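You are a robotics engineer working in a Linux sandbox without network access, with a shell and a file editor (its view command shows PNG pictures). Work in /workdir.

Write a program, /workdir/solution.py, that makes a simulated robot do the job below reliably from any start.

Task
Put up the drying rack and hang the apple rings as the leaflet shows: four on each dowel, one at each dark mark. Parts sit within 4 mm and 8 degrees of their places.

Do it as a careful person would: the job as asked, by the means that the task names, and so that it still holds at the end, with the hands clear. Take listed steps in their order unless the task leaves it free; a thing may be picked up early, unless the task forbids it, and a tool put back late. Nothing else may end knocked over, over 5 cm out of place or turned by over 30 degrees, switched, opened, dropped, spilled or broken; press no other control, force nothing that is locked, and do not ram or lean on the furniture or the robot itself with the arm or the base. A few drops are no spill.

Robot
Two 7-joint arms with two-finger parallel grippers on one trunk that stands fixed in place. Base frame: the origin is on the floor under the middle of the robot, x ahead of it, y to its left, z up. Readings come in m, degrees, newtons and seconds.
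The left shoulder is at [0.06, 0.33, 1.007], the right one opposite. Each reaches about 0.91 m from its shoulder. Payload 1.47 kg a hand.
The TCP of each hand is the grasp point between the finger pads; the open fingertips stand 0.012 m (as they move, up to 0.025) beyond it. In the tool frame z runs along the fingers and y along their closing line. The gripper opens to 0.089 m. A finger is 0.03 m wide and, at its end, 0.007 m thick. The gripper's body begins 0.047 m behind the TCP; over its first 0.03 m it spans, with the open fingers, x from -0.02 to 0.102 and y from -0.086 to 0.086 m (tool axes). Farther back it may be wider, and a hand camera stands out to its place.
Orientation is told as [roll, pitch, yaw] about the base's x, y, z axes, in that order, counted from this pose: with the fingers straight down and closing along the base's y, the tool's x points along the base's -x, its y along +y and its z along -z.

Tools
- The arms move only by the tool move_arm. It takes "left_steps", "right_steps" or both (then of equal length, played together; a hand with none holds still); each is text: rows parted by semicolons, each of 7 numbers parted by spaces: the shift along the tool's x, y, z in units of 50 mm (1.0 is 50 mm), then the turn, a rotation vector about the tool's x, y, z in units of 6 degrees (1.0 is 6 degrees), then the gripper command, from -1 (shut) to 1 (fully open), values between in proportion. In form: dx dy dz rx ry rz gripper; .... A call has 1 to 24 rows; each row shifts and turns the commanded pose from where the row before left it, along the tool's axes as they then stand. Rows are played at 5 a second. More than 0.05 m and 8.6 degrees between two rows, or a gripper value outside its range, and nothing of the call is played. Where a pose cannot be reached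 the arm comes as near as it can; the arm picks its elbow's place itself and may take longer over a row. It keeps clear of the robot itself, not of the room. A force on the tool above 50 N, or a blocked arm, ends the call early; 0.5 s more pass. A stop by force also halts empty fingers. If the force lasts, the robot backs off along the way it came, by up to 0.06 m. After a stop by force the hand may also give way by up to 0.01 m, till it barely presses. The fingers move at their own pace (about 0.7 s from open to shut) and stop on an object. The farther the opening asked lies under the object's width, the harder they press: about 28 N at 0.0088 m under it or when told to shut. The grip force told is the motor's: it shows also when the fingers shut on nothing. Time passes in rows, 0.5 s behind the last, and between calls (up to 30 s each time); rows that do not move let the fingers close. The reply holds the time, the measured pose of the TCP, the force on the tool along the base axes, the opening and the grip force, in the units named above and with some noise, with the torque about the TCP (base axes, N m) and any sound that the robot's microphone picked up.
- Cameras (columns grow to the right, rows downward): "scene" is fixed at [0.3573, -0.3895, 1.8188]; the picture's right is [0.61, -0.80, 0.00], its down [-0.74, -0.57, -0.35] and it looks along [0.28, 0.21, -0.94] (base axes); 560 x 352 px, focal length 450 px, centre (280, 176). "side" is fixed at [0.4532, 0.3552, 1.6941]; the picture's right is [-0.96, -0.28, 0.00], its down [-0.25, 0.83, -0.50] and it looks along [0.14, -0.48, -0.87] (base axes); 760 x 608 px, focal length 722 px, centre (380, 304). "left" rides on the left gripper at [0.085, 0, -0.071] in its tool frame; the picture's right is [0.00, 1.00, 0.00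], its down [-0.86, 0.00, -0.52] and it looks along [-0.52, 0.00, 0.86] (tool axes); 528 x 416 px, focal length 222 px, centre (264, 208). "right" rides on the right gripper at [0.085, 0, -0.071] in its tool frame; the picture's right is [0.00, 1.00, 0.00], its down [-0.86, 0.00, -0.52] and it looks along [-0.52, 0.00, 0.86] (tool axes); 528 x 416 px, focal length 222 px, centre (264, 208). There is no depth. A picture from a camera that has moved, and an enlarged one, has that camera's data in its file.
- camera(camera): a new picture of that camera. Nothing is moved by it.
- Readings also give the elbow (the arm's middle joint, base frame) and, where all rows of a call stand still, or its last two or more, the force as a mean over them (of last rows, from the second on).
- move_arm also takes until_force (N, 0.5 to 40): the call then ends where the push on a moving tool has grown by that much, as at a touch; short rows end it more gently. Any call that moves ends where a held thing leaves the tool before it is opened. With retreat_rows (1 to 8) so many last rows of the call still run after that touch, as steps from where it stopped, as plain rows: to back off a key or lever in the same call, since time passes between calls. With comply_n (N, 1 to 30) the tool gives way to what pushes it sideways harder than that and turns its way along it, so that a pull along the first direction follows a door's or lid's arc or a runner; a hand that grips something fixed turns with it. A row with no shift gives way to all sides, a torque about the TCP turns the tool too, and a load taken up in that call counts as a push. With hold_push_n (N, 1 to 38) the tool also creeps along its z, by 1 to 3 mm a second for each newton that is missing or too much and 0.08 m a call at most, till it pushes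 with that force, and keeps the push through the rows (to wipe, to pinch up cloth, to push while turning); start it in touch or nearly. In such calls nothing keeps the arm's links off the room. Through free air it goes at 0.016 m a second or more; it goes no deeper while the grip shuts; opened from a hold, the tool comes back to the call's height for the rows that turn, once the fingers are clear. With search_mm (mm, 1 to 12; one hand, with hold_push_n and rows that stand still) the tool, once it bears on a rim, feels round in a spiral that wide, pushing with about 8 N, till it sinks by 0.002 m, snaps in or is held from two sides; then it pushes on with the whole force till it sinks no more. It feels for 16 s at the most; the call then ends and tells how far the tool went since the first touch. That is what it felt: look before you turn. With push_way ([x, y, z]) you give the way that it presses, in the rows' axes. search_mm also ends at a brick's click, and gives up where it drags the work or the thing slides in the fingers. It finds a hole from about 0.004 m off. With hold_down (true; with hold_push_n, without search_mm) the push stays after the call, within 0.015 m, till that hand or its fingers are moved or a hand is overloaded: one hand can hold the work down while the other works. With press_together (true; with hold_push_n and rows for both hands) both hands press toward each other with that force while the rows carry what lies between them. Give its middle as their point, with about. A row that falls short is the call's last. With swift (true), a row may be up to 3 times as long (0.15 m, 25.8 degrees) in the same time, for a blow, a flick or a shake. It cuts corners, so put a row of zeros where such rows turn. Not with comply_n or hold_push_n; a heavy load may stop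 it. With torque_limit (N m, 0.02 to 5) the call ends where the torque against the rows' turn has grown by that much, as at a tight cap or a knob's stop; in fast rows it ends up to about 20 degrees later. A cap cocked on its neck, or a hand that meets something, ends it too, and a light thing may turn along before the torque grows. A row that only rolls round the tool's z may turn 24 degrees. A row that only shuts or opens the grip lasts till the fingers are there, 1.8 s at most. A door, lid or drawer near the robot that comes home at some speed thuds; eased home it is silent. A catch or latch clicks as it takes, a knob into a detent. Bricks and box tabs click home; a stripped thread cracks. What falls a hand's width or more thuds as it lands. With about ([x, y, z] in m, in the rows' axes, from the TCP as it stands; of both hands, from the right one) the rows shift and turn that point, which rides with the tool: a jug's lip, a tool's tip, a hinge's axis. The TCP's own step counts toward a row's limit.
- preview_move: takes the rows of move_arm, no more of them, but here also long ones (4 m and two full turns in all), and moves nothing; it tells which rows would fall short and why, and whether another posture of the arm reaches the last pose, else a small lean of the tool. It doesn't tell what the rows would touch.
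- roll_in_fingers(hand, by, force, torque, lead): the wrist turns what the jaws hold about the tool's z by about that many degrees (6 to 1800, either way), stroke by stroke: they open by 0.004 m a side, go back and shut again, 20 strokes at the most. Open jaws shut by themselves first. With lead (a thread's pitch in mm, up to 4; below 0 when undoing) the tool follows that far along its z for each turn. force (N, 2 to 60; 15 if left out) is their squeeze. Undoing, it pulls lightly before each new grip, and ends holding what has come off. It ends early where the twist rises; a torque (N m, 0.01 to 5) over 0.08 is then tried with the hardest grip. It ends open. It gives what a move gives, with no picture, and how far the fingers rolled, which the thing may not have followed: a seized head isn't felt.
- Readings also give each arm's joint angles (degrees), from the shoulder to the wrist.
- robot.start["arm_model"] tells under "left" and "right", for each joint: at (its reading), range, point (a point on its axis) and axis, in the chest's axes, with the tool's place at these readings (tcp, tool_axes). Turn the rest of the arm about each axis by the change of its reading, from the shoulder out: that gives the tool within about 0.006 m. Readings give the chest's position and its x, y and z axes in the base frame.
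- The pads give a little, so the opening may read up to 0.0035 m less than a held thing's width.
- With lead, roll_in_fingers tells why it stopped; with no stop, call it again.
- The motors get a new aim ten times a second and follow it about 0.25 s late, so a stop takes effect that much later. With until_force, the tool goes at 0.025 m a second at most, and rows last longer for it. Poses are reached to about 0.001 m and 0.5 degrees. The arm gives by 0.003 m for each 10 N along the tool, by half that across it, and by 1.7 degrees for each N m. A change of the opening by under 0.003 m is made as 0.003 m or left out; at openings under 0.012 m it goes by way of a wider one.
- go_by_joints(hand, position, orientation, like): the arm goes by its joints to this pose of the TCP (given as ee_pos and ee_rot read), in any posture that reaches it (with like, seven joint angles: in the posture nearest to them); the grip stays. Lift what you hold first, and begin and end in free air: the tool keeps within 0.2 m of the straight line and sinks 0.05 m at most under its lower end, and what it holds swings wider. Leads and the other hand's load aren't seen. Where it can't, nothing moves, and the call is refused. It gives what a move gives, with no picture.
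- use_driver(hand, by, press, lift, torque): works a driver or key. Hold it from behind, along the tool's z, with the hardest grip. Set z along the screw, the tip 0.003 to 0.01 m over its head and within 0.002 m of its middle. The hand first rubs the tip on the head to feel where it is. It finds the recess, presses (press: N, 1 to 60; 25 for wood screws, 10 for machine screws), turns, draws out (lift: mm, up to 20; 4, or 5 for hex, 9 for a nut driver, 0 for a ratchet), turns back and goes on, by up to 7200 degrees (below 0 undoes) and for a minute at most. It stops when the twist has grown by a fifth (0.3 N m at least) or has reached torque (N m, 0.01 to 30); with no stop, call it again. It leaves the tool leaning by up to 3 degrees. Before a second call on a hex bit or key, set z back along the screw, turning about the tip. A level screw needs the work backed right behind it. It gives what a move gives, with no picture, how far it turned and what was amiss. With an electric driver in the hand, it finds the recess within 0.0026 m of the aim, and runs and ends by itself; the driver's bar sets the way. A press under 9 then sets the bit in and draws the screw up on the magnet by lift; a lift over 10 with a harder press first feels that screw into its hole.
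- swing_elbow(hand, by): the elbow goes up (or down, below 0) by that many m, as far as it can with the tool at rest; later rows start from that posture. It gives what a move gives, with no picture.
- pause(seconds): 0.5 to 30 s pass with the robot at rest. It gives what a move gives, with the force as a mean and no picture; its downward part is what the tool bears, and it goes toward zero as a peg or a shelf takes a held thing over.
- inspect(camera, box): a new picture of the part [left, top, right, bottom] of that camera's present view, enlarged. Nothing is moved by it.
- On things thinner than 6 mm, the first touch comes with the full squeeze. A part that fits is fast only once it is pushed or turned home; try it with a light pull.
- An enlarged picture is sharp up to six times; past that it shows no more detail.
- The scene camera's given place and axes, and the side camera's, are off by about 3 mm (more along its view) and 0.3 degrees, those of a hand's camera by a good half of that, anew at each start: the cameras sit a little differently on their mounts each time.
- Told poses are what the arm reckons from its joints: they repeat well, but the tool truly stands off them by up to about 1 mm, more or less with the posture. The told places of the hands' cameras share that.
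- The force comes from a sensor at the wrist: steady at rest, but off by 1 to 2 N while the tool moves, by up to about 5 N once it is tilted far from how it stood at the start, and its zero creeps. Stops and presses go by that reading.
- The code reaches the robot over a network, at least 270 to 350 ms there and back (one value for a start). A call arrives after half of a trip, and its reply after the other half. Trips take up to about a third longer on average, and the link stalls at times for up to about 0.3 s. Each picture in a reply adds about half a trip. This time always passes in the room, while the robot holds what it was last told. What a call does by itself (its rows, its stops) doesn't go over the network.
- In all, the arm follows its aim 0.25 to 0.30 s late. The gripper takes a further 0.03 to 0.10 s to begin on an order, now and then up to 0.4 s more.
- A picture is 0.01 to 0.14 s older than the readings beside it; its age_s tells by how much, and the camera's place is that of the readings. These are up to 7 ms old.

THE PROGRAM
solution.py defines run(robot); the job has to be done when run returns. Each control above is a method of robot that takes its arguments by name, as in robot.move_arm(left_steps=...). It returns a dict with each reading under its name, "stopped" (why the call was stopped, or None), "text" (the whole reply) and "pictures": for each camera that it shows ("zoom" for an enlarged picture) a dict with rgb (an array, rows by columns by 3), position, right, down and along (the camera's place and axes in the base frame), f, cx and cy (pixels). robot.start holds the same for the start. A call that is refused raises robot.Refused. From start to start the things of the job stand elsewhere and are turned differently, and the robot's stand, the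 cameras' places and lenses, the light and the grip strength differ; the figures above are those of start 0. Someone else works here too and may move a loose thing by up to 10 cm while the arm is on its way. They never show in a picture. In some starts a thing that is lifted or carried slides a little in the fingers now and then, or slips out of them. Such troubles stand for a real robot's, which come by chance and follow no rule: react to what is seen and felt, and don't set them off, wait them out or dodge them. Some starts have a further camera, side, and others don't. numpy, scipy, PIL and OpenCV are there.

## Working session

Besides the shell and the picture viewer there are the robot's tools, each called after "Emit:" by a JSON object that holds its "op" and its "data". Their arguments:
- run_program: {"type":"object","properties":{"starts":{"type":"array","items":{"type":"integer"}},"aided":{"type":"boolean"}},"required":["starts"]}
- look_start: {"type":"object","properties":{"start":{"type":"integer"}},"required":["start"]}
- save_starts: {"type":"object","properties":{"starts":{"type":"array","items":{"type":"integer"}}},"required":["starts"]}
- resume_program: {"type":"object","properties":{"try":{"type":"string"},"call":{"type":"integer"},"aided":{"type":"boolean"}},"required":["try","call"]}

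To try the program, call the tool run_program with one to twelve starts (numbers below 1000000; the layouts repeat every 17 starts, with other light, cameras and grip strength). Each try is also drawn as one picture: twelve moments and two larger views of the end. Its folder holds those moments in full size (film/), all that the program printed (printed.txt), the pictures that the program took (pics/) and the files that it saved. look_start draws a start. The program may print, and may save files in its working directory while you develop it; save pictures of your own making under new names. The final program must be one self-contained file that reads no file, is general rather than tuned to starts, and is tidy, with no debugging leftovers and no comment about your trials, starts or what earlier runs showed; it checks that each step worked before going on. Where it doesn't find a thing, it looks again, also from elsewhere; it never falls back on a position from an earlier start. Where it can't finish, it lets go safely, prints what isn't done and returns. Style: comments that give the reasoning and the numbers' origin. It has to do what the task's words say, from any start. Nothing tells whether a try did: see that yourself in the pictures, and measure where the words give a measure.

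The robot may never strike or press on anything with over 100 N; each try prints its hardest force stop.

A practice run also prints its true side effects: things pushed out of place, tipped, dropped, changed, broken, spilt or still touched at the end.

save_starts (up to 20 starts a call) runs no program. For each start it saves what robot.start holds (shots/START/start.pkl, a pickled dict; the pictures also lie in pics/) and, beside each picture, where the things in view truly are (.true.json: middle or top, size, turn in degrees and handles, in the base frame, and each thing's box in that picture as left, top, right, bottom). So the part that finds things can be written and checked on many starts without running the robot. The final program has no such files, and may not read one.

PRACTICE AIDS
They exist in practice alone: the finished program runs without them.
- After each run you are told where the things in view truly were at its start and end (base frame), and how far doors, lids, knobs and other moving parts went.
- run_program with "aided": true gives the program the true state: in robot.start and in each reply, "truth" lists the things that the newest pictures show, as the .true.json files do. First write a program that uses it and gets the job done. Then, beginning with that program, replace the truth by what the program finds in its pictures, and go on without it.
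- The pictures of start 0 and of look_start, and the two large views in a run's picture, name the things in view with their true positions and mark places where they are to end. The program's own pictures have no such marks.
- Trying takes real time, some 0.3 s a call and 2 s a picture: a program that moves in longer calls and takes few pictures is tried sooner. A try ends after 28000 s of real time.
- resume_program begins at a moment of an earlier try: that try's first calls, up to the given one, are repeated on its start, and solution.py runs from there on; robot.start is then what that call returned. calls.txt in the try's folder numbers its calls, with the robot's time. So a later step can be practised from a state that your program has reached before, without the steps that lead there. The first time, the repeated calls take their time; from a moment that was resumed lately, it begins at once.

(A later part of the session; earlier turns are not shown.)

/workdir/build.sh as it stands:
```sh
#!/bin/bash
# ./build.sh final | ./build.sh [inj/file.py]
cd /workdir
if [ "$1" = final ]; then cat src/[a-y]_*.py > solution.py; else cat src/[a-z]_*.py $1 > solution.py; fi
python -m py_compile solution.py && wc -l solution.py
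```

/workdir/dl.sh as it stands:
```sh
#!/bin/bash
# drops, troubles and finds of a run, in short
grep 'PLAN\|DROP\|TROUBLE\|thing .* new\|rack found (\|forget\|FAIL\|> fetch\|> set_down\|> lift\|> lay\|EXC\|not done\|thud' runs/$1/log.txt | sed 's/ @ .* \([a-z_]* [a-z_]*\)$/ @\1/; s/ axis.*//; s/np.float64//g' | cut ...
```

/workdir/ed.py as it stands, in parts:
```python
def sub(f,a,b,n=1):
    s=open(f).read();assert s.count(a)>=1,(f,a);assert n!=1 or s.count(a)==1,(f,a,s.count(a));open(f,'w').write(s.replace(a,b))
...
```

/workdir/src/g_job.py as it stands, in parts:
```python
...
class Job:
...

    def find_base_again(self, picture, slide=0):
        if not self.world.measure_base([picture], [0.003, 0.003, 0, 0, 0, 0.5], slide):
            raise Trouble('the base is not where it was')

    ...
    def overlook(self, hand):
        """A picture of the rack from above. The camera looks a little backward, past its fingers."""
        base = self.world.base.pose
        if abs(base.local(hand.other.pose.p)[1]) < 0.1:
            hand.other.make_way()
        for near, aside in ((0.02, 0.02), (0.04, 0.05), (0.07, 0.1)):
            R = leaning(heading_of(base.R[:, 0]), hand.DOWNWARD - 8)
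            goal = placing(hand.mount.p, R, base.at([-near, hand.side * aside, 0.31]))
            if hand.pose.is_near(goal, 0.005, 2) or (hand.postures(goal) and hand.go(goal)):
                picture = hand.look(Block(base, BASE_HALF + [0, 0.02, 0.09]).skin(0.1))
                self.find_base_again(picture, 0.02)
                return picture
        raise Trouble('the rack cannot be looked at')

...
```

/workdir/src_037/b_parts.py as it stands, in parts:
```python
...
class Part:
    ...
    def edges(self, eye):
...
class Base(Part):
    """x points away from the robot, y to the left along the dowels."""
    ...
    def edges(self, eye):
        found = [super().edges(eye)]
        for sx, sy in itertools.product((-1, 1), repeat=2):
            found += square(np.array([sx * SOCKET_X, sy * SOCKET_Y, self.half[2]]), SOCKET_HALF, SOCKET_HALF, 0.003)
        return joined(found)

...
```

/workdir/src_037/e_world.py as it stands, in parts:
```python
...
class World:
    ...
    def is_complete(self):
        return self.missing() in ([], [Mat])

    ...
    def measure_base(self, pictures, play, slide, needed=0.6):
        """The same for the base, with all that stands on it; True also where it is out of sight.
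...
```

```bash
cd /workdir && cat src/a_base.py src/b_parts.py
```

```text
"""Put up the apple-ring drying rack: four posts, then the far and the near dowel with four rings each.

The rings cannot pass the posts, so a dowel is threaded in the air, as the leaflet draws it: one
hand holds it by an end, the other slides the rings to the marks, and it is then laid in the forks.
Everything is found with the hand cameras, by fitting the parts' known outlines to the pictures.
Lengths are in m, angles in degrees, places in the base frame unless said otherwise.
"""
import collections
import itertools
from functools import partial

import cv2
import numpy as np
from scipy.optimize import linprog
from scipy.spatial.transform import Rotation

X, Y, Z = np.eye(3)

# Sizes of the kit, measured in enlarged pictures of the hand cameras.
TABLE = 0.75
MAT_HALF = np.array([0.0875, 0.0875, 0.003])
REST_HALF, REST_SEAT = np.array([0.036, 0.081, 0.0095]), 0.014      # the dowels' stand, and its notches' height
BASE_HALF = np.array([0.072, 0.130, 0.010])
SOCKET_X, SOCKET_Y, SOCKET_HALF, SOCKET_DEEP = 0.038, 0.105, 0.0095, 0.015
POST_HALF = np.array([0.009, 0.009, 0.043])
SLOT_HALF, SLOT_MOUTH, SLOT_DEEP = 0.0047, 0.0067, 0.012
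DOWEL_HALF, DOWEL_R, DOWEL_TAPER, DOWEL_END_R = 0.128, 0.004, 0.003, 0.0025
MARKS, MARK_HALF = (-0.063, -0.021, 0.021, 0.063), 0.002
RING_R, FLESH_R, HOLE_R, RING_HALF = 0.0288, 0.0279, 0.0099, 0.0045
HANG = HOLE_R - DOWEL_R             # how far a ring's middle hangs under the dowel's axis
RING_GIVE = 0.004                   # asked so far under its width, the fingers hold a ring gently (about 6 N)
# A ring taken by its wall: a pad's corner dips so deep into the hole, where it spans a 13 mm chord.
WALL_DIP, WALL_WIDTH, WALL_OPENING = 0.0065, 0.0215, 0.029
ROWS = SIDES = (1, -1)              # far and near; left and right


class Trouble(Exception):
    """A step did not work; the job looks around and takes it up again."""


# ---------------------------------------------------------------- poses

def norm(v):
    return np.linalg.norm(v, axis=-1)


def unit(v):
    v = np.asarray(v, float)
    return v / norm(v)[..., None]


def turn(axis, degrees):
    """Rotation matrix about a unit axis."""
    x, y, z = axis
    K = np.array([[0, -z, y], [z, 0, -x], [-y, x, 0]])
    a = np.radians(degrees)
    return np.eye(3) + np.sin(a) * K + (1 - np.cos(a)) * K @ K


def turn_of(R):
    """Rotation vector of a matrix, in degrees."""
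    return np.degrees(Rotation.from_matrix(R).as_rotvec())


def turn_by(vector):
    return Rotation.from_rotvec(np.radians(vector)).as_matrix()


def frame(z, x):
    """Axes with the given z, and x as near to the given one as can be."""
    z = unit(z)
    x = unit(x - z * (x @ z))
    return np.column_stack([x, np.cross(z, x), z])


def pointing(axis, way):
    return axis if axis @ way >= 0 else -axis


def heading_of(v):
    return np.degrees(np.arctan2(v[1], v[0]))


def angle_between(a, b):
    return np.degrees(np.arccos(np.clip(unit(a) @ unit(b), -1, 1)))


def leaning(heading, tilt):
    """Tool axes with the fingers tilted from straight down toward a heading, the camera on top."""
    return turn(Z, heading) @ turn(Y, -tilt) @ np.diag([1.0, -1.0, -1.0])


class Pose:
    """A place p and axes R (as columns)."""

    def __init__(self, p, R=np.eye(3)):
        self.p, self.R = np.array(p, float), R

    def __mul__(self, other):
        return Pose(self.at(other.p), self.R @ other.R)

    def at(self, local):
        return self.p + np.asarray(local) @ self.R.T

    def local(self, points):
        return (points - self.p) @ self.R

    def inverse(self):
        return Pose(-self.p @ self.R, self.R.T)

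    def shifted(self, by):
        return Pose(self.p + by, self.R)

    def turned(self, R, about):
        return Pose(about + R @ (self.p - about), R @ self.R)

    def squared(self, way):
        """Turned on the spot until that axis which is nearest to a direction lies along it."""
        axis = pointing(self.R[:, np.abs(way @ self.R).argmax()], way)
        return self.turned(turn(unit(np.cross(axis, way) + 1e-12), angle_between(axis, way)), self.p)

    def toward(self, other, share):
        return Pose(self.p + share * (other.p - self.p), self.R @ turn_by(share * turn_of(self.R.T @ other.R)))

    def gap_to(self, other):
        """Distance and angle to another pose."""
        return norm(other.p - self.p), norm(turn_of(self.R.T @ other.R))

    def is_near(self, other, distance, angle):
        return bool(np.all(np.less(self.gap_to(other), (distance, angle))))


def placing(local, R, place):
    """The pose with axes R whose point `local` lies at `place`."""
    return Pose(place - R @ np.asarray(local), R)


# ---------------------------------------------------------------- shapes

class Block:
    """A box, or a disc about its z, for clearances and for what hides what."""

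    def __init__(self, pose, half, disc=False):
        self.pose, self.half, self.disc = pose, np.array(half, float), disc

    def moved(self, pose):
        return Block(pose * self.pose, self.half, self.disc)

    def distance(self, points):
        q = np.abs(self.pose.local(points))
        if self.disc:
            q = np.stack([norm(q[..., :2]), q[..., 2]], -1) - self.half[1:]
        else:
            q = q - self.half
        return norm(np.maximum(q, 0)) + np.minimum(q.max(-1), 0)

    def hides(self, eye, points, margin):
        start = self.pose.local(eye)
        way = self.pose.local(points) - start
        way[np.abs(way) < 1e-9] = 1e-9
        a, b = (-self.half - margin - start) / way, (self.half + margin - start) / way
        enter, leave = np.minimum(a, b).max(1), np.maximum(a, b).min(1)
        hit = (enter < leave) & (enter < 1) & (leave > 0)
        if self.disc:
            ends = [start[:2] + t[:, None] * way[:, :2] for t in (enter, (enter + leave) / 2, leave)]
            hit &= norm(np.array(ends)).min(0) < self.half[0] + margin
        return hit

    def skin(self, spacing):
        """Points spread over the surface."""
        if self.disc:
            rim = circle(self.half[0], 0, 32)[0]
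            return self.pose.at(np.vstack([rim + self.half[2] * Z, rim - self.half[2] * Z]))
        ticks = [np.linspace(-1, 1, int(np.ceil(2 * h / spacing)) + 1) for h in self.half]
        grid = np.stack(np.meshgrid(*ticks), -1).reshape(-1, 3)
        return self.pose.at(grid[np.abs(grid).max(1) == 1] * self.half)


def span(x, y, z):
    """The block between the given bounds."""
    bounds = np.array([x, y, z], float)
    return Block(Pose(bounds.mean(1)), np.abs(bounds[:, 1] - bounds[:, 0]) / 2)


def line(a, b, spacing):
    """Points along a straight edge, clear of its corners, with its direction at each."""
    a, b = np.array(a, float), np.array(b, float)
    count = max(1, int(round(norm(b - a) / spacing)))
    return a + np.outer((np.arange(count) + 0.5) / count, b - a), np.tile(unit(b - a), (count, 1))


def circle(radius, z, count):
    a = 2 * np.pi * np.arange(count) / count
    out = np.column_stack([np.cos(a), np.sin(a), 0 * a])
    return radius * out + z * Z, np.cross(Z, out)


def joined(edges):
    return np.vstack([e[0] for e in edges]), np.vstack([e[1] for e in edges])


def only(edge, keep):
    return edge[0][keep], edge[1][keep]


def square(centre, hx, hy, spacing):
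    corners = [centre + [sx * hx, sy * hy, 0] for sx, sy in ((1, 1), (-1, 1), (-1, -1), (1, -1))]
    return [line(corners[i - 1], corners[i], spacing) for i in range(4)]


def resting(part, floors, yaws, tilts=(0,)):
    """Poses over the origin in which a part, tilted about its x, touches a floor so high over the table."""
    for floor, tilt in itertools.product(floors, tilts):
        for yaw in yaws if tilt else yaws[:part.flat_yaws]:
            R = turn(Z, yaw) @ turn(X, tilt)
            yield Pose((TABLE + floor + np.abs(R[2]) @ part.half) * Z, R)


class Part:
    """A thing on the table. `edges(eye)` gives the edges seen from there, all in its own frame.

    To be found, it tells its stuff, the ways it may lie when laid out and after a fall (both as
    arguments of `resting`), how far a fit may move it from such a guess (see `fit`), and the share
    of its outline that shows from afar. To be taken, it tells its width, and the opening with
    which the fingers come.
    """
    disc = False
    flat_yaws = None                # how many of the yaws look different while it is not tilted
    fallen = [], []
    likeness = 0.36                 # a part has 0.43 or more, other things of its tint under 0.35
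    shown = 0.42
    blur = 0.0005                   # how far a true edge may lie from the model's

    def __init__(self, pose):
        self.pose = pose
        self.carried = False

    def block(self):
        return Block(self.pose, self.half, self.disc)

    def twins(self):
        """The poses in which it fills much the same space."""
        return [self.pose]

    def edges(self, eye):
        hx, hy, hz = self.half
        found = square(hz * Z, hx, hy, 0.005)
        for edge, out, reach in zip(square(-hz * Z, hx, hy, 0.01), (X, Y, -X, -Y), (hx, hy, hx, hy)):
            if eye @ out > reach:
                found.append(edge)
        return joined(found)


class Mat(Part):
    half, stuff, count = MAT_HALF, 'mat', 2
    laid_out = [0], range(0, 90, 4)
    play = [0.006, 0.006, 0, 0, 0, 3]


class Base(Part):
    """x points away from the robot, y to the left along the dowels."""
    half, stuff, count = BASE_HALF, 'dark wood', 1
    laid_out = [0], range(-45, 45, 3)
    blur = 0.0009                   # its edges are rounded
    play = [0.006, 0.006, 0, 0, 0, 3]

    def edges(self, eye):
        found = [super().edges(eye)]
        for sx, sy in itertools.product((-1, 1), repeat=2):
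            found += square(np.array([sx * SOCKET_X, sy * SOCKET_Y, self.half[2]]), SOCKET_HALF, SOCKET_HALF, 0.003)
        return joined(found)

    def seat(self, row, side):
        """Where a post belongs; row is 1 for far and -1 for near, side is 1 for left."""
        return self.pose * Pose([row * SOCKET_X, side * SOCKET_Y, self.half[2] - SOCKET_DEEP + POST_HALF[2]])

    def bed(self, row):
        """Where a dowel belongs."""
        height = self.half[2] - SOCKET_DEEP + 2 * POST_HALF[2] - SLOT_DEEP + DOWEL_R
        return self.pose * Pose([row * SOCKET_X, 0, height])


class Post(Part):
    """z points to the fork, y along its slot."""
    half, stuff, count = POST_HALF, 'light wood', 4
    width, opening = 2 * POST_HALF[0], 0.028
    flat_yaws = 1
    laid_out = [0], [0]
    fallen = [0.003, 0.02], range(0, 360, 10), (0, 90, 77, 60)
    shown = 0.35                    # its faces all have one colour
    play_in_rack = [0.001, 0.001, 0.001, 1, 1, 2]

    @property
    def upright(self):
        return self.pose.R[2, 2] > 0.99

    @property
    def play(self):
        return [0.004, 0.004, 0.002, 0, 0, 8] if self.upright else [0.004, 0.004, 0.004, 6, 6, 6]

    def twins(self):
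        turns = itertools.product([0], range(0, 180, 15)) if self.upright else itertools.product((0, 180), (0, 90))
        return [self.pose * Pose(np.zeros(3), turn(X, flip) @ turn(Z, roll)) for flip, roll in turns]

    def stances(self, held):
        """Its axes when put down from a grip, in groups from the best to the worst: standing with
        the slot as in the rack, standing across, lying on the face that the hand leaves free."""
        up = pointing(np.cross(Y, held.R[:, 2]), -Z) @ held.R
        can_stand = held.R[2, 2] < -0.1             # else the hand would be in the table
        return [[turn(Z, heading) for heading in (0, 180, -30, 30, 150, -150) if can_stand],
                [turn(Z, heading) for heading in (90, -90, 60, -60, 120, -120) if can_stand],
                [turn(Z, heading) @ frame(up, Z).T for heading in (0, 180, -15, 15, 165, -165)]]

    def edges(self, eye):
        h, _, top = self.half
        floor, flare, foot = top - SLOT_DEEP, top - 0.004, -top + 0.0015       # the foot is chamfered
        facing = {(axis, s): s * eye[axis] > h for axis in (0, 1) for s in (-1, 1)}
        found = []
        for sx, sy in itertools.product((-1, 1), repeat=2):
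            if facing[0, sx] or facing[1, sy]:
                found.append(line([sx * h, sy * h, foot], [sx * h, sy * h, top], 0.004))
            if eye[2] > top or facing[1, sy]:
                found.append(line([sx * SLOT_HALF, sy * h, flare], [sx * SLOT_MOUTH, sy * h, top], 0.002))
            if facing[1, sy] or eye[2] > top:
                found.append(line([sx * SLOT_HALF, sy * h, floor], [sx * SLOT_HALF, sy * h, flare], 0.003))
        for s in (-1, 1):
            if eye[2] > top or facing[0, s]:
                found.append(line([s * h, -h, top], [s * h, h, top], 0.002))
            if eye[2] > top and s * eye[0] > SLOT_HALF:
                found.append(line([s * SLOT_HALF, -h, flare], [s * SLOT_HALF, h, flare], 0.002))
            if facing[1, s] or eye[2] > top:
                found.append(line([-SLOT_HALF, s * h, floor], [SLOT_HALF, s * h, floor], 0.002))
            if facing[0, s] or eye[2] < top:
                found.append(line([s * h, -h, foot], [s * h, h, foot], 0.002))
            if facing[1, s] or eye[2] < top:
                found.append(line([-h, s * h, foot], [h, s * h, foot], 0.002))
        found = joined(found)
        solid = [span((-h, h), (-h, h), (foot, floor))]
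        solid += [span((s * SLOT_MOUTH, s * h), (-h, h), (floor, top)) for s in (-1, 1)]
        return only(found, ~np.any([b.hides(eye, found[0], -0.0002) for b in solid], 0))


class Slot(Post):
    """Only the edges of a post's slot: they alone tell its ends, and its faces, apart."""

    def edges(self, eye):
        found = super().edges(eye)
        return only(found, (np.abs(found[0][:, 0]) < SLOT_MOUTH) & (found[0][:, 2] > 0))


class Dowel(Part):
    """y runs along it."""
    half, stuff, count = np.array([DOWEL_R, DOWEL_HALF, DOWEL_R]), 'light wood', 2
    width, opening = 2 * DOWEL_R, 0.018
    laid_out = [REST_SEAT], range(-45, 45, 2)
    fallen = [0.003, 0.02], range(-90, 90, 3), (0, 5, -5, 14, -14)
    play = [0.004, 0.006, 0.004, 2, 0, 2]
    play_in_rack = [0.001, 0.004, 0.0003, 0, 0, 0.5]

    def hanging(self, toward_left, askew=0):
        """The pose of a ring that hangs so far from the middle."""
        along = pointing(self.pose.R[:, 1], Y)
        return Pose(self.pose.p + toward_left * along - HANG * Z, turn(Z, askew) @ frame(along, Z))

    def station_of(self, place):
        return pointing(self.pose.R[:, 1], Y) @ (place - self.pose.p)

    def edges(self, eye):
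        front = unit(eye * [1, 0, 1])
        across = np.cross(Y, front)
        end = DOWEL_HALF - DOWEL_TAPER
        found = [line(s * DOWEL_R * across - end * Y, s * DOWEL_R * across + end * Y, 0.004) for s in (-1, 1)]
        for y, a in itertools.product(np.add.outer(MARKS, (-MARK_HALF, MARK_HALF)).ravel(), (-0.7, -0.25, 0.25, 0.7)):
            out = np.cos(a) * front + np.sin(a) * across
            found.append(([y * Y + DOWEL_R * out], [np.cross(Y, out)]))
        for s, a in itertools.product((-1, 1), (-0.5, -0.17, 0.17, 0.5)):
            # The outline of an end is its near rim, or its far rim where the end face is seen.
            out = (-1 if s * eye[1] > DOWEL_HALF else 1) * np.cos(a) * front + np.sin(a) * across
            found.append(([s * DOWEL_HALF * Y + DOWEL_END_R * out], [np.cross(Y, out)]))
        return joined(found)


class Tip(Part):
    """A dowel's end face and the chamfer round it, seen end-on; z points out of the dowel."""

    def edges(self, eye):
        return joined([circle(DOWEL_END_R, 0, 24), circle(DOWEL_R, -DOWEL_TAPER, 12)])


class Ring(Part):
    """z is its axis."""
    half, stuff, count = np.array([RING_R, RING_R, RING_HALF]), 'apple', 8
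    width, opening = 2 * RING_R, 2 * RING_R + 0.012
    disc, flat_yaws = True, 1
    laid_out = [0.004], [0]
    fallen = [0.003, 0.02], range(0, 360, 30), (0, 22, 45, 70, 90)
    likeness = 0.29                 # on its rim, its faces take the ground's tint; only the peel counts
    shown = 0.55
    play = [0.004, 0.004, 0.004, 8, 8, 0]
    play_in_rack = [0.0005, 0.001, 0.004, 8, 1.5, 0]

    def twins(self):
        if abs(self.pose.R[2, 2]) > 0.5:
            return [self.pose]
        return [Pose(self.pose.p - lower * Z, turn(Z, yaw) @ self.pose.squared(Z).R)
                for lower in (0, 0.007, 0.014) for yaw in (0, -12, 12)] + [self.pose]

    def stances(self, held):
        """Its axes when put down from a grip: flat, with the hand above it."""
        return [[turn(Z, heading) @ turn(X, 180 * (held.R[2, 2] > 0)) for heading in range(0, 360, 30)], [], []]

    def edges(self, eye):
        near = RING_HALF * np.sign(eye[2])
        found = []
        for z in (near, -near):
            rim = circle(RING_R, z, 60)
            peel_seen = np.sum(unit(eye - rim[0]) * unit(rim[0] * [1, 1, 0]), 1) > 0.1
            if z == near and abs(eye[2]) > 0.1 * norm(eye):
                found += [only(rim, ~peel_seen), circle(FLESH_R, z, 60), circle(HOLE_R, z, 30)]
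            else:
                found.append(only(rim, peel_seen))
        return joined(found)


def fingertip(gap):
    """How far the tips stand beyond the TCP: 12 mm when open, and they swing on 55 mm links."""
    return np.sqrt(0.055 ** 2 - (gap / 2 - 0.0089) ** 2) - 0.030


class Fingertips(Part):
    """The two tips as the hand's own camera sees them, in tool axes."""

    def __init__(self, pose, gap):
        super().__init__(pose)
        self.gap = gap

    def edges(self, eye):
        tip, g = fingertip(self.gap), self.gap / 2
        found = []
        for s in (-1, 1):
            found += [line([0.015, s * (g + 0.0074), tip - 0.003], [0.015, s * (g + 0.0074), tip - 0.013], 0.001),
                      line([0.0141, s * (g + 0.002), tip - 0.0009], [0.0141, s * (g + 0.0065), tip - 0.0009], 0.0005)]
        return joined(found)


def hand_blocks(gap):
    """The gripper in tool axes, from the stated sizes and from pictures of it."""
    tip, g = fingertip(gap), gap / 2
    blocks = []
    for s in (-1, 1):
        blocks += [span((-0.015, 0.015), (s * g, s * (g + 0.007)), (tip - 0.039, tip)),
                   span((-0.008, 0.008), (s * g, s * (g + 0.012)), (tip - 0.055, tip - 0.005)),
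                   span((-0.014, 0.014), (s * g, s * (g + 0.024)), (tip - 0.060, tip - 0.036)),
                   span((-0.014, 0.014), (0, s * (0.052 + 0.38 * gap)), (-0.075, -0.038))]
    return blocks + [span((-0.025, 0.025), (-0.05, 0.05), (-0.11, -0.047)),      # body
                     span((-0.04, 0.04), (-0.05, 0.05), (-0.25, -0.11)),         # wrist
                     span((-0.058, 0), (-0.019, 0.019), (-0.125, -0.082)),       # connector
                     Block(Pose([0.091, 0, -0.081], turn(Y, -31)), [0.014] * 3),  # camera
                     span((0.03, 0.1), (-0.008, 0.008), (-0.16, -0.09))]         # its rod
```

```bash
cd /workdir && cat src/f_hand.py
```

```text
# ---------------------------------------------------------------- arms and hands

class Arm:
    """The kinematics of one arm. The controller takes the least joint motion that follows the
    tool, and so does `solve`, so a move can be tried out here before it is made."""
    ELBOW_UP = np.array([[0, 10, 0, 120, 0, bend, 0.0] for bend in (25, -35)])     # wrist bent either way

    def __init__(self, start, name):
        model = start['arm_model'][name]
        chest = Pose(start['chest position'], np.array(start['chest axes']).T)
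        self.at = np.array(model['at'])
        self.axes = unit(np.array(model['axis']) @ chest.R.T)
        self.points = chest.at(model['point'])
        x, _, z = np.array(model['tool_axes'])
        self.tool = chest * Pose(model['tcp'], frame(z, x))
        self.low, self.high = np.array(model['range']).T + [[8], [-8]]
        self.low[3] = 27            # the elbow is stretched at 23

    def forward(self, q):
        """The tool's pose, and each joint's place and axis."""
        link, points, axes = Pose(np.zeros(3)), [], []
        for axis, point, angle in zip(self.axes, self.points, q - self.at):
            points.append(link.at(point))
            axes.append(link.R @ axis)
            R = turn(axis, angle)
            link = link * Pose(point - R @ point, R)
        return link * self.tool, np.array(points), np.array(axes)

    def strain(self, q):
        """How far each joint is into the margin at its ends."""
        return np.maximum(0, np.maximum(self.low - q, q - self.high))

    @staticmethod
    def twist(q):
        """How far the rolling joints are turned (they end at 175); a nearly stretched elbow counts alike."""
        return max(np.abs(q[::2]).max(), 200 - 1.5 * q[3])

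    @staticmethod
    def is_tame(joints):
        """Whether the elbow stays up along a track. Where joints race, the arm passes near a
        singular posture, and which way the controller leaves that cannot be foretold."""
        elbow = np.abs(np.array(joints)[:, 2])
        return elbow.max() < max(30, elbow[0] + 5) and np.abs(np.diff(joints, axis=0)).max() < 18

    def solve(self, pose, q, upright=0):
        """Joints near q for a pose, or None; the first `upright` steps also turn the elbow up."""
        low, high = np.minimum(self.low, q - 0.5), np.maximum(self.high, q + 0.5)     # it may start in the margin
        for i in range(40):
            tool, points, axes = self.forward(q)
            # 0.3 m weighs turns against shifts.
            miss = np.r_[pose.p - tool.p, 0.3 * np.radians(turn_of(pose.R @ tool.R.T))]
            settling = i < upright
            if norm(miss) < 3e-4 and not settling:
                return q
            J = np.vstack([np.cross(axes, tool.p - points).T, 0.3 * axes.T])
            inverse = J.T @ np.linalg.inv(J @ J.T + (1e-5 + 0.1 * miss @ miss) * np.eye(6))
            step = np.degrees(inverse @ miss)
            if settling:
                wish = -q * [0, 0, 0.5, 0, 0.1, 0, 0]
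                step += wish - inverse @ J @ wish
            q = np.clip(q + step * min(1, 20 / np.abs(step).max()), low, high)
        return None

    def upright_postures(self, pose):
        """The elbow-up postures for a pose: the wrist can be bent either way."""
        def settled(seeds):
            found = (self.solve(pose, seed, 25) for seed in seeds)
            # Near a singular posture the search may stray, and end with the elbow to one side.
            return next((q for q in found if q is not None and abs(q[2]) < 45), None)
        first = settled(self.ELBOW_UP)
        if first is None:
            return []
        flipped = first * [1, 1, 1, 1, 1, -1, 1]
        flipped[[4, 6]] -= 180 * np.sign(flipped[[4, 6]])
        second = settled([np.clip(flipped, self.low, self.high)])
        return [first] if second is None or np.abs(second - first).max() < 15 else [first, second]


# One way to do a thing: the hand passes through the stops. `onward()` gives the poses that it must
# be able to reach afterwards, or None if there are none that would do.
Option = collections.namedtuple('Option', 'cost stops part onward', defaults=(None, tuple))


def path_through(stops, length, angle):
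    """Poses along the straight lines from stop to stop (the first left out), at most so far apart."""
    poses = []
    for a, b in zip(stops, stops[1:]):
        distance, turned = a.gap_to(b)
        count = int(max(1, np.ceil(distance / length), np.ceil(turned / angle)))
        poses += [a.toward(b, (i + 1) / count) for i in range(count)]
    return poses


class Hand:
    WIDEST = 0.0888
    CRUISE = 0.875                              # the hung rings reach up to 0.858
    DOWNWARD = 31                               # the tool's tilt at which the camera looks straight down

    def __init__(self, robot, world, name, readings):
        self.robot, self.world, self.name, self.readings = robot, world, name, readings
        self.side = 1 if name == 'left' else -1
        self.arm = Arm(robot.start, name)
        self.other = None
        self.asked = self.WIDEST
        self.came_with = self.WIDEST            # the opening before the last grip
        self.load = {}                          # part -> its pose in tool axes; the gripped one first
        self.mount = self.pose.inverse() * told_camera(robot.start['pictures'][name])
        self.skins = {}
        self.tried = []                         # where the options ended that it has set out for

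    # -- readings

    def read(self, key):
        return self.readings[f'{self.name}_{key}']

    @property
    def pose(self):
        told = Rotation.from_euler('xyz', self.read('ee_rot'), degrees=True).as_matrix()
        return Pose(self.read('ee_pos'), told @ np.diag([-1.0, 1.0, -1.0]))

    @property
    def joints(self):
        return np.array(self.read('joint angles'))

    @property
    def gap(self):
        return self.read('finger_gap')

    @property
    def held(self):
        return next(iter(self.load), None)

    @property
    def girth(self):
        """The links are up to 75 mm thick from their axes. The empty hand plans with 10 mm to spare,
        so that its plan still holds when a part sits a little otherwise than foreseen."""
        return 0.075 if self.load else 0.085

    def note(self, reply):
        self.readings.update(reply)
        for hand in (self, self.other):
            for part, grip in hand.load.items():
                part.pose = hand.pose * grip
        return reply

    def carry(self, part):
        """From now on the part rides with the tool as it lies at present, and so do the rings on it."""
        for rider in [part, *(self.world.rings_on(part) if type(part) is Dowel else ())]:
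            self.load[rider], rider.carried = self.pose.inverse() * rider.pose, True

    def unload(self, *parts):
        for part in parts or list(self.load):
            self.load.pop(part, None)
            part.carried = False

    def holds_something(self):
        """Fingers that stopped short of what was asked, and press, have something between them."""
        return self.gap > self.asked + (0.004 if self.asked == 0 else 0.0003) and self.read('grasp_force') > 0.5

    def blocks(self):
        return [b.moved(self.pose) for b in hand_blocks(self.gap)]

    # -- pictures

    def picture(self, raw, reply):
        self.note(reply)
        joints = self.other.arm.forward(self.other.joints)[1]
        links = [Block(Pose((a + b) / 2, frame(b - a, X + 0.01)), [0.06, 0.06, norm(b - a) / 2 + 0.04])
                 for a, b in ((joints[3], joints[4]), (joints[4], joints[6]))]
        return Picture(raw, self.pose * self.mount, self.blocks() + self.other.blocks() + links)

    def look(self, points=None):
        """A picture; with points, one enlarged as far as it still shows them all."""
        if points is None:
            reply = self.robot.camera(camera=self.name)
            return self.picture(reply['pictures'][self.name], reply)
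        lens = self.robot.start['pictures'][self.name]
        size = np.array(lens['rgb'].shape[1::-1])
        seen = (self.pose * self.mount).local(points)
        uv = np.clip([lens['cx'], lens['cy']] + lens['f'] * seen[:, :2] / np.maximum(seen[:, 2:], 0.01), 0, size)
        half = size * np.clip(((np.ptp(uv, axis=0) + 30) / size).max(), 0.2, 1) / 2
        middle = np.clip((uv.min(0) + uv.max(0)) / 2, half, size - half)
        reply = self.robot.inspect(camera=self.name, box=[int(round(v)) for v in (*(middle - half), *(middle + half))])
        return self.picture(reply['pictures']['zoom'], reply)

    def look_at(self, *parts):
        return self.look(np.vstack([p.block().skin(0.05) for p in parts]))

    def regrip(self, pose):
        """The held part turns out to lie at a pose; what rides on it goes along."""
        change = pose * self.held.pose.inverse()
        for part in self.load:
            part.pose = change * part.pose
            self.load[part] = self.pose.inverse() * part.pose

    def measure_grip(self, pictures, play, reach=0.004, starts=()):
        """See how the held part sits. Between the pads it can only slide, and swing about the closing line."""
        world, part, tool = self.world, self.held, self.pose
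        before = part.pose
        if not world.measure(part, pictures, play, reach, starts=starts):
            pads, slides = tool.at(fingertip(self.gap) * Z), (0, -0.004, 0.004, -0.008, 0.008)
            slid = [before.turned(turn(tool.R[:, 1], a), pads).shifted(tool.R @ [x, 0, z])
                    for a, x, z in itertools.product(range(-15, 16, 3), slides, slides)]
            if not world.seek(part, pictures, slid, play, reach, needed=0.7):
                return False
        found, part.pose = part.pose, before
        self.regrip(found)
        return True

    def calibrate(self):
        """Find how the camera really sits on its mount, from where it sees the fingertips. They
        stay put in the picture as the hand moves, which tells their edges from those behind them."""
        self.open(0.058)
        here, slopes = self.pose, []
        for by in (0.025, -0.015, 0):
            self.move(here.shifted([by, by, 0]))
            picture = self.look(self.pose.at([[0.015, s * 0.036, 0.02] for s in (-1, 1)]))
            slopes.append(picture.slopes)
        picture.slopes, picture.hands = np.median(slopes, 0), []
        tips = Fingertips(self.pose, self.gap)
        starts = [tips.pose.shifted(np.array([a, 0, b]) @ picture.axes)
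                  for a in (-0.003, -0.0015, 0, 0.0015, 0.003) for b in (-0.003, 0, 0.003)]
        pose, support, _ = best_fit(tips, [picture], [0.003, 0.003, 0.003, 0, 0, 0], 0.003, (), starts)
        if support > 0.8:
            self.mount = self.mount.shifted(-tips.pose.local(pose.p))
        return support > 0.8

    # -- planning

    def skin(self, gap, load):
        key = round(gap, 3)
        if key not in self.skins:
            self.skins[key] = np.vstack([b.skin(0.005 if b.pose.p[2] > -0.03 else 0.012) for b in hand_blocks(key)])
        return np.vstack([self.skins[key], *(Block(grip, p.half, p.disc).skin(0.008) for p, grip in load.items())])

    def room(self, poses, gap=None, target=None, load=None):
        """For each pose, how far hand and load stay from things (30 mm at most), and above table and mats."""
        load = self.load if load is None else load
        skin = self.skin(self.gap if gap is None else gap, load)
        world = self.world
        things = [p.block() for p in world.parts() if p not in load and p is not target]
        things += world.rest + self.other.blocks()
        mats = [Block(m.pose, MAT_HALF + [0.003, 0.003, 0]) for m in world.all(Mat)]     # their edges are known to 2 mm
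        rooms, heights = [], []
        for pose in poses:
            points = pose.at(skin)
            low, high = points.min(0) - 0.03, points.max(0) + 0.03

            def nearest(blocks):
                for block in blocks:
                    size = np.abs(block.pose.R) @ block.half
                    if np.all(block.pose.p + size > low) and np.all(block.pose.p - size < high):
                        yield block.distance(points).min()
            rooms.append(min([0.03, world.distance_to_tall(points).min(), *nearest(things)]))
            heights.append(min([points[:, 2].min() - TABLE, *nearest(mats)]))
        return np.array(rooms), np.array(heights)

    def arm_room(self, q):
        """How far the axes of elbow, forearm and wrist stay from walls, table and high parts. A part
        only ever meets the wrist's housing, which is 25 mm thinner than the links. The forearm
        keeps 40 mm more from a wall: beside the robot, out of sight, a door frame may stand out."""
        _, joints, axes = self.arm.forward(q)
        forearm = pointing(axes[4], joints[3] - joints[4])
        points = np.array([joints[6], joints[4], joints[4] + 0.15 * forearm, joints[4] + 0.3 * forearm, joints[3]])
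        high = [p for p in self.world.parts() if p.pose.p[2] > TABLE + 0.03 and p not in self.load]
        near = [p.block().distance(joints[4]) + 0.025 for p in high if norm(p.pose.p - joints[4]) < 0.2]
        return min([*self.world.distance_to_tall(points) - [0, 0, 0.04, 0.04, 0.04], points[:, 2].min() - TABLE, *near])

    def follow(self, stops, q, steered=True):
        """Poses and joints along straight moves from stop to stop, or None if the arm cannot make
        them: either steered with the elbow up, or as the controller would by itself."""
        needed, allowed = min(self.girth, self.arm_room(q) - 0.002), self.arm.strain(q) + 1
        track = [(stops[0], q)]
        for pose in path_through(stops, 0.04, 6):
            q = self.arm.solve(pose, q, 2 if steered else 0)
            if q is None or self.arm_room(q) < needed or np.any(self.arm.strain(q) > allowed):
                return None
            track.append((pose, q))
        return track

    def postures(self, *stops):
        """Elbow-up joints for the first pose from which the arm can go on through the others,
        each with the worst twist on the way; the least twisted first."""
        tracks = [self.follow(stops, q) for q in self.arm.upright_postures(stops[0]) if self.arm_room(q) > self.girth]
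        return sorted(((max(self.arm.twist(q) for _, q in t), t[0][1]) for t in tracks if t), key=lambda found: found[0])

    def is_free(self, poses, needed):
        for start in range(3):      # every third pose first, so that a blocked way is soon dropped
            rooms, heights = self.room(poses[start::3])
            if np.any(rooms < needed) or np.any(heights < 0.003):
                return False
        return True

    def way_up(self, pose, more):
        """Stops from a pose to where hand and load pass over the finished rack, and that much more.
        Where the arm is stretched, the way leans toward its shoulder."""
        lowest = pose.at(self.skin(self.gap, self.load))[:, 2].min()
        rise = max(0, self.CRUISE - lowest) + more
        outward = (pose.p - self.arm.points[1]) * [1, 1, 0]
        lean = np.clip(norm(outward) - 0.74, 0, 0.06 + more)
        top = pose.shifted(rise * Z - lean * unit(outward))
        return [pose, pose.shifted(min(rise, 0.02) * Z), top] if lean else [pose, top]

    def low_ways(self, goal):
        """Stops of free ways to the goal on straight lines: direct, else level and round what
        stands between, else as little higher as need be. They never bend toward the table's edge,
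        and a load that has to go up does so as far from that edge as it can."""
        here = self.pose
        needed = min(0.008, self.room([here, goal])[0].min() - 0.001)
        aside = unit(np.cross(Z, goal.p - here.p + 1e-6 * X))
        rise = (goal.p[2] - here.p[2]) * Z
        ways = []
        if self.load and rise[2] > 0.008 and here.p[0] < min(0.65, goal.p[0] - 0.05):
            bends = [here.toward(goal.shifted(-rise), share).shifted(by * aside)
                     for share, by in itertools.product(np.arange(0.2, 0.9, 0.1), np.arange(-0.06, 0.061, 0.02))]
            ways += [[here, bend, bend.shifted(rise), goal] for bend in sorted(bends, key=lambda b: -min(b.p[0], 0.65))
                     if bend.p[0] > here.p[0] + 0.01]
        ways.append([here, goal])
        for height in max(here.p[2], goal.p[2]) + np.array([0, 0.015, 0.04, 0.07, 0.1, 0.15]):
            up, over = (p.shifted((height - p.p[2]) * Z) for p in (here, goal))
            bends = [up.toward(over, share).shifted(sign * by * aside)
                     for by, sign, share in itertools.product((0.025, 0.05, 0.09), (1, -1), (0.5, 0.15, 0.85))]
            ways.append([here, up, over, goal])
            ways += [[here, up, bend, over, goal] for bend in bends if bend.p[0] >= min(here.p[0], goal.p[0])]
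        return (way for way in ways if self.is_free(path_through(way, 0.012, 5), needed))

    def swing_is_free(self, start, end):
        """Whether the arm can go by its joints, which all turn evenly, from one posture to another."""
        joints = np.linspace(start, end, 3 + int(np.abs(end - start).max() / 3))
        rooms, heights = self.room([self.arm.forward(q)[0] for q in joints])
        return (rooms.min() >= min(0.018, rooms[0] - 0.002, rooms[-1] - 0.002)
                and heights.min() > max(0.008, min(heights[0], heights[-1], self.CRUISE - TABLE) - 0.012)
                and min(self.arm_room(q) for q in joints) > min(self.girth, self.arm_room(start) - 0.002))

    def hops(self, track):
        """The few places on a track between which the arm can go by its joints."""
        while len(track) > 1:
            start = track[0][1]
            far = next((i for i in range(len(track) - 1, 1, -1)
                        if np.abs(track[i][1] - start).max() < 50 and self.swing_is_free(start, track[i][1])), 1)
            track = track[far:]
            yield track[0]

    def high_way(self, goal, then):
        """A free way up, across by the joints and down: the stops up, the joints, the stops down."""
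        here = self.pose
        needed = min(0.012, self.room([here, goal])[0].min() - 0.001)
        for more in (0, 0.03, 0.06, 0.1, 0.15):
            up, down = self.way_up(here, more), self.way_up(goal, more)[::-1]
            track = self.follow(up, self.joints, steered=False)
            if track and self.is_free(path_through(up, 0.015, 5) + path_through(down, 0.015, 5), needed):
                for _, end in self.postures(*down, *then):
                    if self.swing_is_free(track[-1][1], end):
                        return up, end, down
        return None

    def choose(self, options, gap, load=None):
        """The best of some options, or None. Each millimetre of room up to 12 makes up for a cost
        of 1, a posture near the arm's limits adds up to 5, and so does each like try before."""
        best, least = None, np.inf
        for option in sorted(options, key=lambda o: o.cost):
            if option.cost - 12 >= least:
                break
            stops = option.stops
            rooms, heights = self.room([stops[0], *path_through(stops, 0.02, 10)], gap, option.part, load)
            alike = sum(stops[-1].is_near(pose, 0.015, 7) for pose in self.tried)
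            cost = option.cost - 1000 * min(rooms.min(), 0.012) + 5 * alike
            if cost < least and rooms.min() > 0.0015 and heights.min() > 0.0004 and self.postures(*stops):
                onward = option.onward()
                for twist, _ in self.postures(*stops, *onward)[:1] if onward is not None else ():
                    if cost + max(0, twist - 130) / 8 < least:
                        best, least = option, cost + max(0, twist - 130) / 8
        return best

    # -- moving

    @property
    def home(self):
        return self.viewpoint(-0.17, 0.32)

    def viewpoint(self, ahead, aside, height=0.28):
        """A pose for looking down on the table, from the middle of the work; the elbow keeps off a wall."""
        x, y, _ = self.world.middle + [ahead, self.side * aside, 0]
        return Pose([x, np.clip(y, -0.42, 0.42), TABLE + height], leaning(0, 35))

    def play(self, rows, **options):
        grip = 2 * self.asked / self.WIDEST - 1
        text = '; '.join(' '.join(f'{v:.5f}' for v in (*row, grip)) for row in rows)
        return self.note(self.robot.move_arm(**{f'{self.name}_steps': text}, **options))

    def open(self, gap):
        """Set the opening, and wait for the fingers (0.7 s for the whole way, 5 rows a second)."""
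        rows = 2 + int(abs(self.gap - gap) / 0.02)
        self.asked = gap
        return self.play([np.zeros(6)] * rows)

    def move(self, *stops, pace=0.04, guard=None):
        """Go straight from stop to stop, `pace` per row at most, starting and ending each gently.
        With a guard (N), returns False where the tool met that force on the way."""
        rows, last = [], self.pose
        for start, stop in zip((last, *stops), stops):
            distance, turned = start.gap_to(stop)
            if stop is not stops[-1] and distance < 0.001 and turned < 0.5:
                continue
            count = int(np.ceil(max(distance / pace, turned / min(8, 250 * pace), 0.1) * (1 if guard else np.pi / 2)))
            for i in range(1, count + 1):
                pose = start.toward(stop, i / count if guard else (1 - np.cos(np.pi * i / count)) / 2)
                rows.append((np.r_[last.local(pose.p) / 0.05, turn_of(last.R.T @ pose.R) / 6], stop))
                last = pose
        for i in range(0, len(rows), 24):
            reply = self.play([r[0] for r in rows[i:i + 24]], **({'until_force': guard} if guard else {}))
            if guard and 'as much as was asked' in (reply['stopped'] or ''):
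                return False
            self.check(reply)
        self.check_reached(stops[-1], 0.015)
        return True

    def check_reached(self, goal, within):
        if norm(self.pose.p - goal.p) > within:
            raise Trouble(f'the {self.name} arm fell short')

    def check(self, reply):
        if 'left the tool' in (reply['stopped'] or '') or any(h.load and h.gap < 0.004 for h in (self, self.other)):
            raise Trouble('a hand lost what it held')
        if reply['stopped']:
            raise Trouble(f'the {self.name} arm was stopped: {reply["stopped"]}')

    def settle(self, goal, within=0.0005):
        """Joint friction leaves the tool up to 2 mm off; nudge it until the readings agree."""
        for _ in range(4):
            if not self.pose.is_near(goal, within, 600 * within):
                self.move(goal, pace=0.01)
        self.check_reached(goal, 0.003)

    def feel_down(self):
        """Let the arm feel round in a spiral for the hole under what it holds."""
        self.play([np.zeros(6)] * 2, hold_push_n=10, search_mm=4, push_way=(-Z @ self.pose.R).tolist())

    def approach(self, options, gap, pace=0.04):
        """Go to the first stop of the best option to which there is a way; returns that, or None."""
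        options = list(options)
        for _ in range(6):
            choice = self.choose(options, gap)
            if not choice:
                break
            if self.go(choice.stops[0], [*choice.stops[1:], *choice.onward()], pace):
                self.tried.append(choice.stops[-1])
                return choice
            options = [o for o in options if not o.stops[0].is_near(choice.stops[0], 0.03, 14)]
        return None

    def travel(self, goal, then=(), pace=0.04):
        if not self.go(goal, then, pace):
            raise Trouble(f'the {self.name} hand has no free way')

    def go(self, goal, then=(), pace=0.04):
        """Go to a pose through free air, in a posture from which the poses `then` can be reached;
        False if there is no such way.

        A load is carried low, so that it would not fall far. The empty hand makes long ways over
        the top and by the joints, which puts the elbow up again: on straight lines the posture
        creeps toward the joints' ends.
        """
        direct = self.load or self.pose.is_near(goal, 0.13, 25)
        return ((direct and self.go_low(goal, then, pace)) or self.go_high(goal, then)
                or (not direct and self.go_low(goal, then, pace))
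                or (not self.load and bool(self.postures(goal, *then)) and self.go_high(self.home, ())
                    and (self.go_high(goal, then) or self.go_low(goal, then, pace))))

    def go_low(self, goal, then, pace):
        for way in itertools.islice(self.low_ways(goal), 4):
            track = self.follow(way, self.joints, steered=False)
            if track and self.arm.is_tame([q for _, q in track]) and self.follow([goal, *then], track[-1][1]):
                self.move(*way[1:], pace=pace)
                return True
            # Left to itself the controller would throw the elbow out: set the posture on the way.
            track = self.follow(way, self.joints)
            if track and self.follow([goal, *then], track[-1][1]):
                return all(self.swing(*hop) for hop in self.hops(track))
        return False

    def go_high(self, goal, then):
        way = self.high_way(goal, then) if len(self.load) < 2 else None        # hung rings must stay level
        if not way:
            return False
        up, joints, (over, *down) = way
        if self.pose.gap_to(up[-1])[0] > 0.003:
            self.move(*up[1:], pace=0.03)
        if not self.swing(over, joints):
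            return False
        if over.gap_to(goal)[0] > 0.001:
            self.move(*down, pace=0.03)
        return True

    def swing(self, pose, joints, splits=2):
        told = Rotation.from_matrix(pose.R @ np.diag([-1.0, 1.0, -1.0])).as_euler('xyz', degrees=True)
        try:
            reply = self.robot.go_by_joints(hand=self.name, position=pose.p.tolist(), orientation=told.tolist(),
                                            like=joints.tolist())
        except self.robot.Refused:
            # A long swing that is refused may be granted in halves.
            half = (self.joints + joints) / 2
            return splits > 0 and self.swing(self.arm.forward(half)[0], half, splits - 1) and self.swing(pose, joints, splits - 1)
        self.check(self.note(reply))
        return True

    def raise_elbow(self):
        """From a low posture the elbow would swing out sideways, where a wall may be."""
        if abs(self.read('elbow')[1]) > 0.43:
            self.note(self.robot.swing_elbow(hand=self.name, by=0.2))

    def make_way(self):
        """Leave the middle of the table to the other hand."""
        if not self.load and (self.side * (self.pose.p - self.world.middle)[1] < 0.2 or self.pose.p[2] < 0.97):
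            self.travel(self.home)

    def back_off(self):
        """Leave wherever the empty hand is by the clearest way: up, back along the fingers, or between."""
        here = self.pose
        ways = [here.shifted(0.05 * unit(a * Z - b * here.R[:, 2])) for a, b in ((1, 0), (1, 1), (0, 1))]
        ways = [way for way in ways if self.follow([here, way], self.joints, steered=False)] or ways
        way = max(ways, key=lambda w: np.minimum(self.room(path_through([here, w], 0.005, 5))[0], 0.005).sum())
        self.move(way, pace=0.01, guard=6)

    def grasp(self, part, width=None):
        """Close on a part; False if the fingers did not stop at its width."""
        width, self.came_with = width or part.width, self.asked
        asked = width - RING_GIVE if type(part) is Ring else 0
        for _ in range(3):
            if not self.open(asked)['stopped']:
                break
            self.open(width + 0.006)            # a touch that flickered has halted the fingers
        if not self.holds_something():
            self.play([np.zeros(6)] * 2)        # the gripper is at times 0.4 s late
        if self.holds_something() and width - 0.004 < self.gap < width + 0.002:
            self.carry(part)
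            return True
        return False

    def still_holds(self):
        """Close again, since a stop halts the fingers, and feel whether the load is between them."""
        gap = self.gap
        self.open(self.asked)
        return self.holds_something() and self.gap > gap - 0.003

    def release(self, gap):
        self.unload()
        self.open(gap)
        if self.gap < gap - 0.003:
            self.play([np.zeros(6)] * 3)

    def let_go(self):
        """The last resort: lower the load until it touches something, and leave it there."""
        self.move(self.pose.shifted((TABLE - self.pose.p[2]) * Z), pace=0.005, guard=3)
        self.release(self.came_with)
        self.back_off()
```

```bash
cd /workdir && cat ed.py && python - <<'EOF'
from ed import *
sub(J, """    def find_base_again(self, picture, slide=0):
        if not self.world.measure_base([picture], [0.003, 0.003, 0, 0, 0, 0.5], slide):
""", """    def find_base_again(self, picture, slide=0, needed=0.6):
        if not self.world.measure_base([picture], [0.003, 0.003, 0, 0, 0, 0.5], slide, needed):
""")
sub(J, """                self.find_base_again(picture, 0.02)
""", """                # What is not accounted for may be in the rack, and hide some of the base's edges.
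                self.find_base_again(picture, 0.02, 0.6 if self.world.is_complete() else Base.shown)
""")
EOF
grep -n "find_base_again" src/z_dev.py mock.py; ./build.sh inj/z_resume.py
```

```text
def sub(f,a,b,n=1):
    s=open(f).read();assert s.count(a)>=1,(f,a);assert n!=1 or s.count(a)==1,(f,a,s.count(a));open(f,'w').write(s.replace(a,b))
def between(f,a,b,new):
    s=open(f).read();assert s.count(a)==1,(f,a,s.count(a));i=s.index(a);j=s.index(b,i);open(f,'w').write(s[:i]+new+s[j:])
A,B,C,D,W,H,J,DEV=['src/%s.py'%n for n in 'a_base b_parts c_fit d_find e_world f_hand g_job z_dev'.split()]
2381 solution.py
```

Emit:
{"op": "resume_program", "data": {"try": "042_start58", "call": 334}}

```text
start 58: the program ran to its end; ended at 2307 s after 598 calls; force stops 0; side effects: none; picture: runs/044_start58/film.png
truly, at the start (base frame, m): drying rack base middle [0.723, -0.147, 0.76], turned -88.0 degrees; forked post middle [0.521, 0.075, 0.793], turned -85.0 degrees; forked post middle [0.562, 0.027, 0.793], turned -72.0 degrees; forked post middle [0.545, -0.313, 0.793], turned -107.0 degrees; forked post middle [0.536, -0.436, 0.793], turned -103.0 degrees; wooden dowel middle [0.556, -0.156, 0.768], turned -96.0 degrees; apple ring middle [0.637, 0.154, 0.76], turned 12.0 degrees; apple ring middle [0.648, 0.063, 0.76], turned 4.0 degrees; apple ring middle [0.716, 0.185, 0.76], turned -10.0 degrees; apple ring middle [0.775, 0.073, 0.76], turned 82.0 degrees; wooden dowel middle [0.6, -0.161, 0.768], turned -96.0 degrees; apple ring middle [0.643, -0.37, 0.76], turned 106.0 degrees; apple ring middle [0.624, -0.496, 0.76], turned 135.0 degrees; apple ring middle [0.76, -0.39, 0.76], turned -22.0 degrees; apple ring middle [0.78, -0.528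, 0.759], turned 135.0 degrees; white tart box right lid wing middle [0.572, 0.506, 0.751], turned to 0.0 degrees (shut 90.0, open 0.0)
truly, at the end (base frame, m): drying rack base middle [0.724, -0.148, 0.76], turned -88.0 degrees; forked post middle [0.683, -0.044, 0.799], turned -89.0 degrees; forked post middle [0.759, -0.042, 0.798], turned -88.0 degrees; forked post middle [0.764, -0.252, 0.798], turned -88.0 degrees; forked post middle [0.689, -0.256, 0.799], turned -88.0 degrees; wooden dowel middle [0.685, -0.15, 0.833], turned -88.0 degrees; apple ring middle [0.762, -0.129, 0.827], turned 2.0 degrees; apple ring middle [0.763, -0.17, 0.827], turned 2.0 degrees; apple ring middle [0.761, -0.085, 0.827], turned 0.0 degrees; apple ring middle [0.764, -0.212, 0.827], turned -178.0 degrees; wooden dowel middle [0.762, -0.149, 0.833], turned -88.0 degrees; apple ring middle [0.684, -0.13, 0.827], turned 1.0 degrees; apple ring middle [0.685, -0.172, 0.827], turned 1.0 degrees; apple ring middle [0.684, -0.088, 0.827], turned -179.0 degrees; apple ring middle [0.688, -0.213, 0.827], turned 2.0 degrees; small blue board middle [0.694, -0.436, 0.753], turned -85.0 degrees
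truly, parts that move: white tart box right lid wing turns from 90 (shut) to 0 (open) degrees: 0 at the start, 0 to 0 on the way, 0 at the end; white tart box lid flap turns from 90 (shut) to 0 (open) degrees: 0 at the start, 0 to 0 on the way, 0 at the end
ep work_on_row take_dowel give_up
 1906 TROUBLE no dowel can be taken @ step work_on_row take_dowel give_up
 2088 TROUBLE no dowel can be taken @ step work_on_row take_dowel give_up
 2274 TROUBLE no dowel can be taken @ step work_on_row take_dowel give_up
not done: the near dowel is not in its forks
```

```bash
cd /workdir && ./dl.sh 044 | head -80; wc -l runs/044_start58/log.txt
```

```text
324 runs/044_start58/log.txtgrep: runs/044/log.txt: No such file or directory
```

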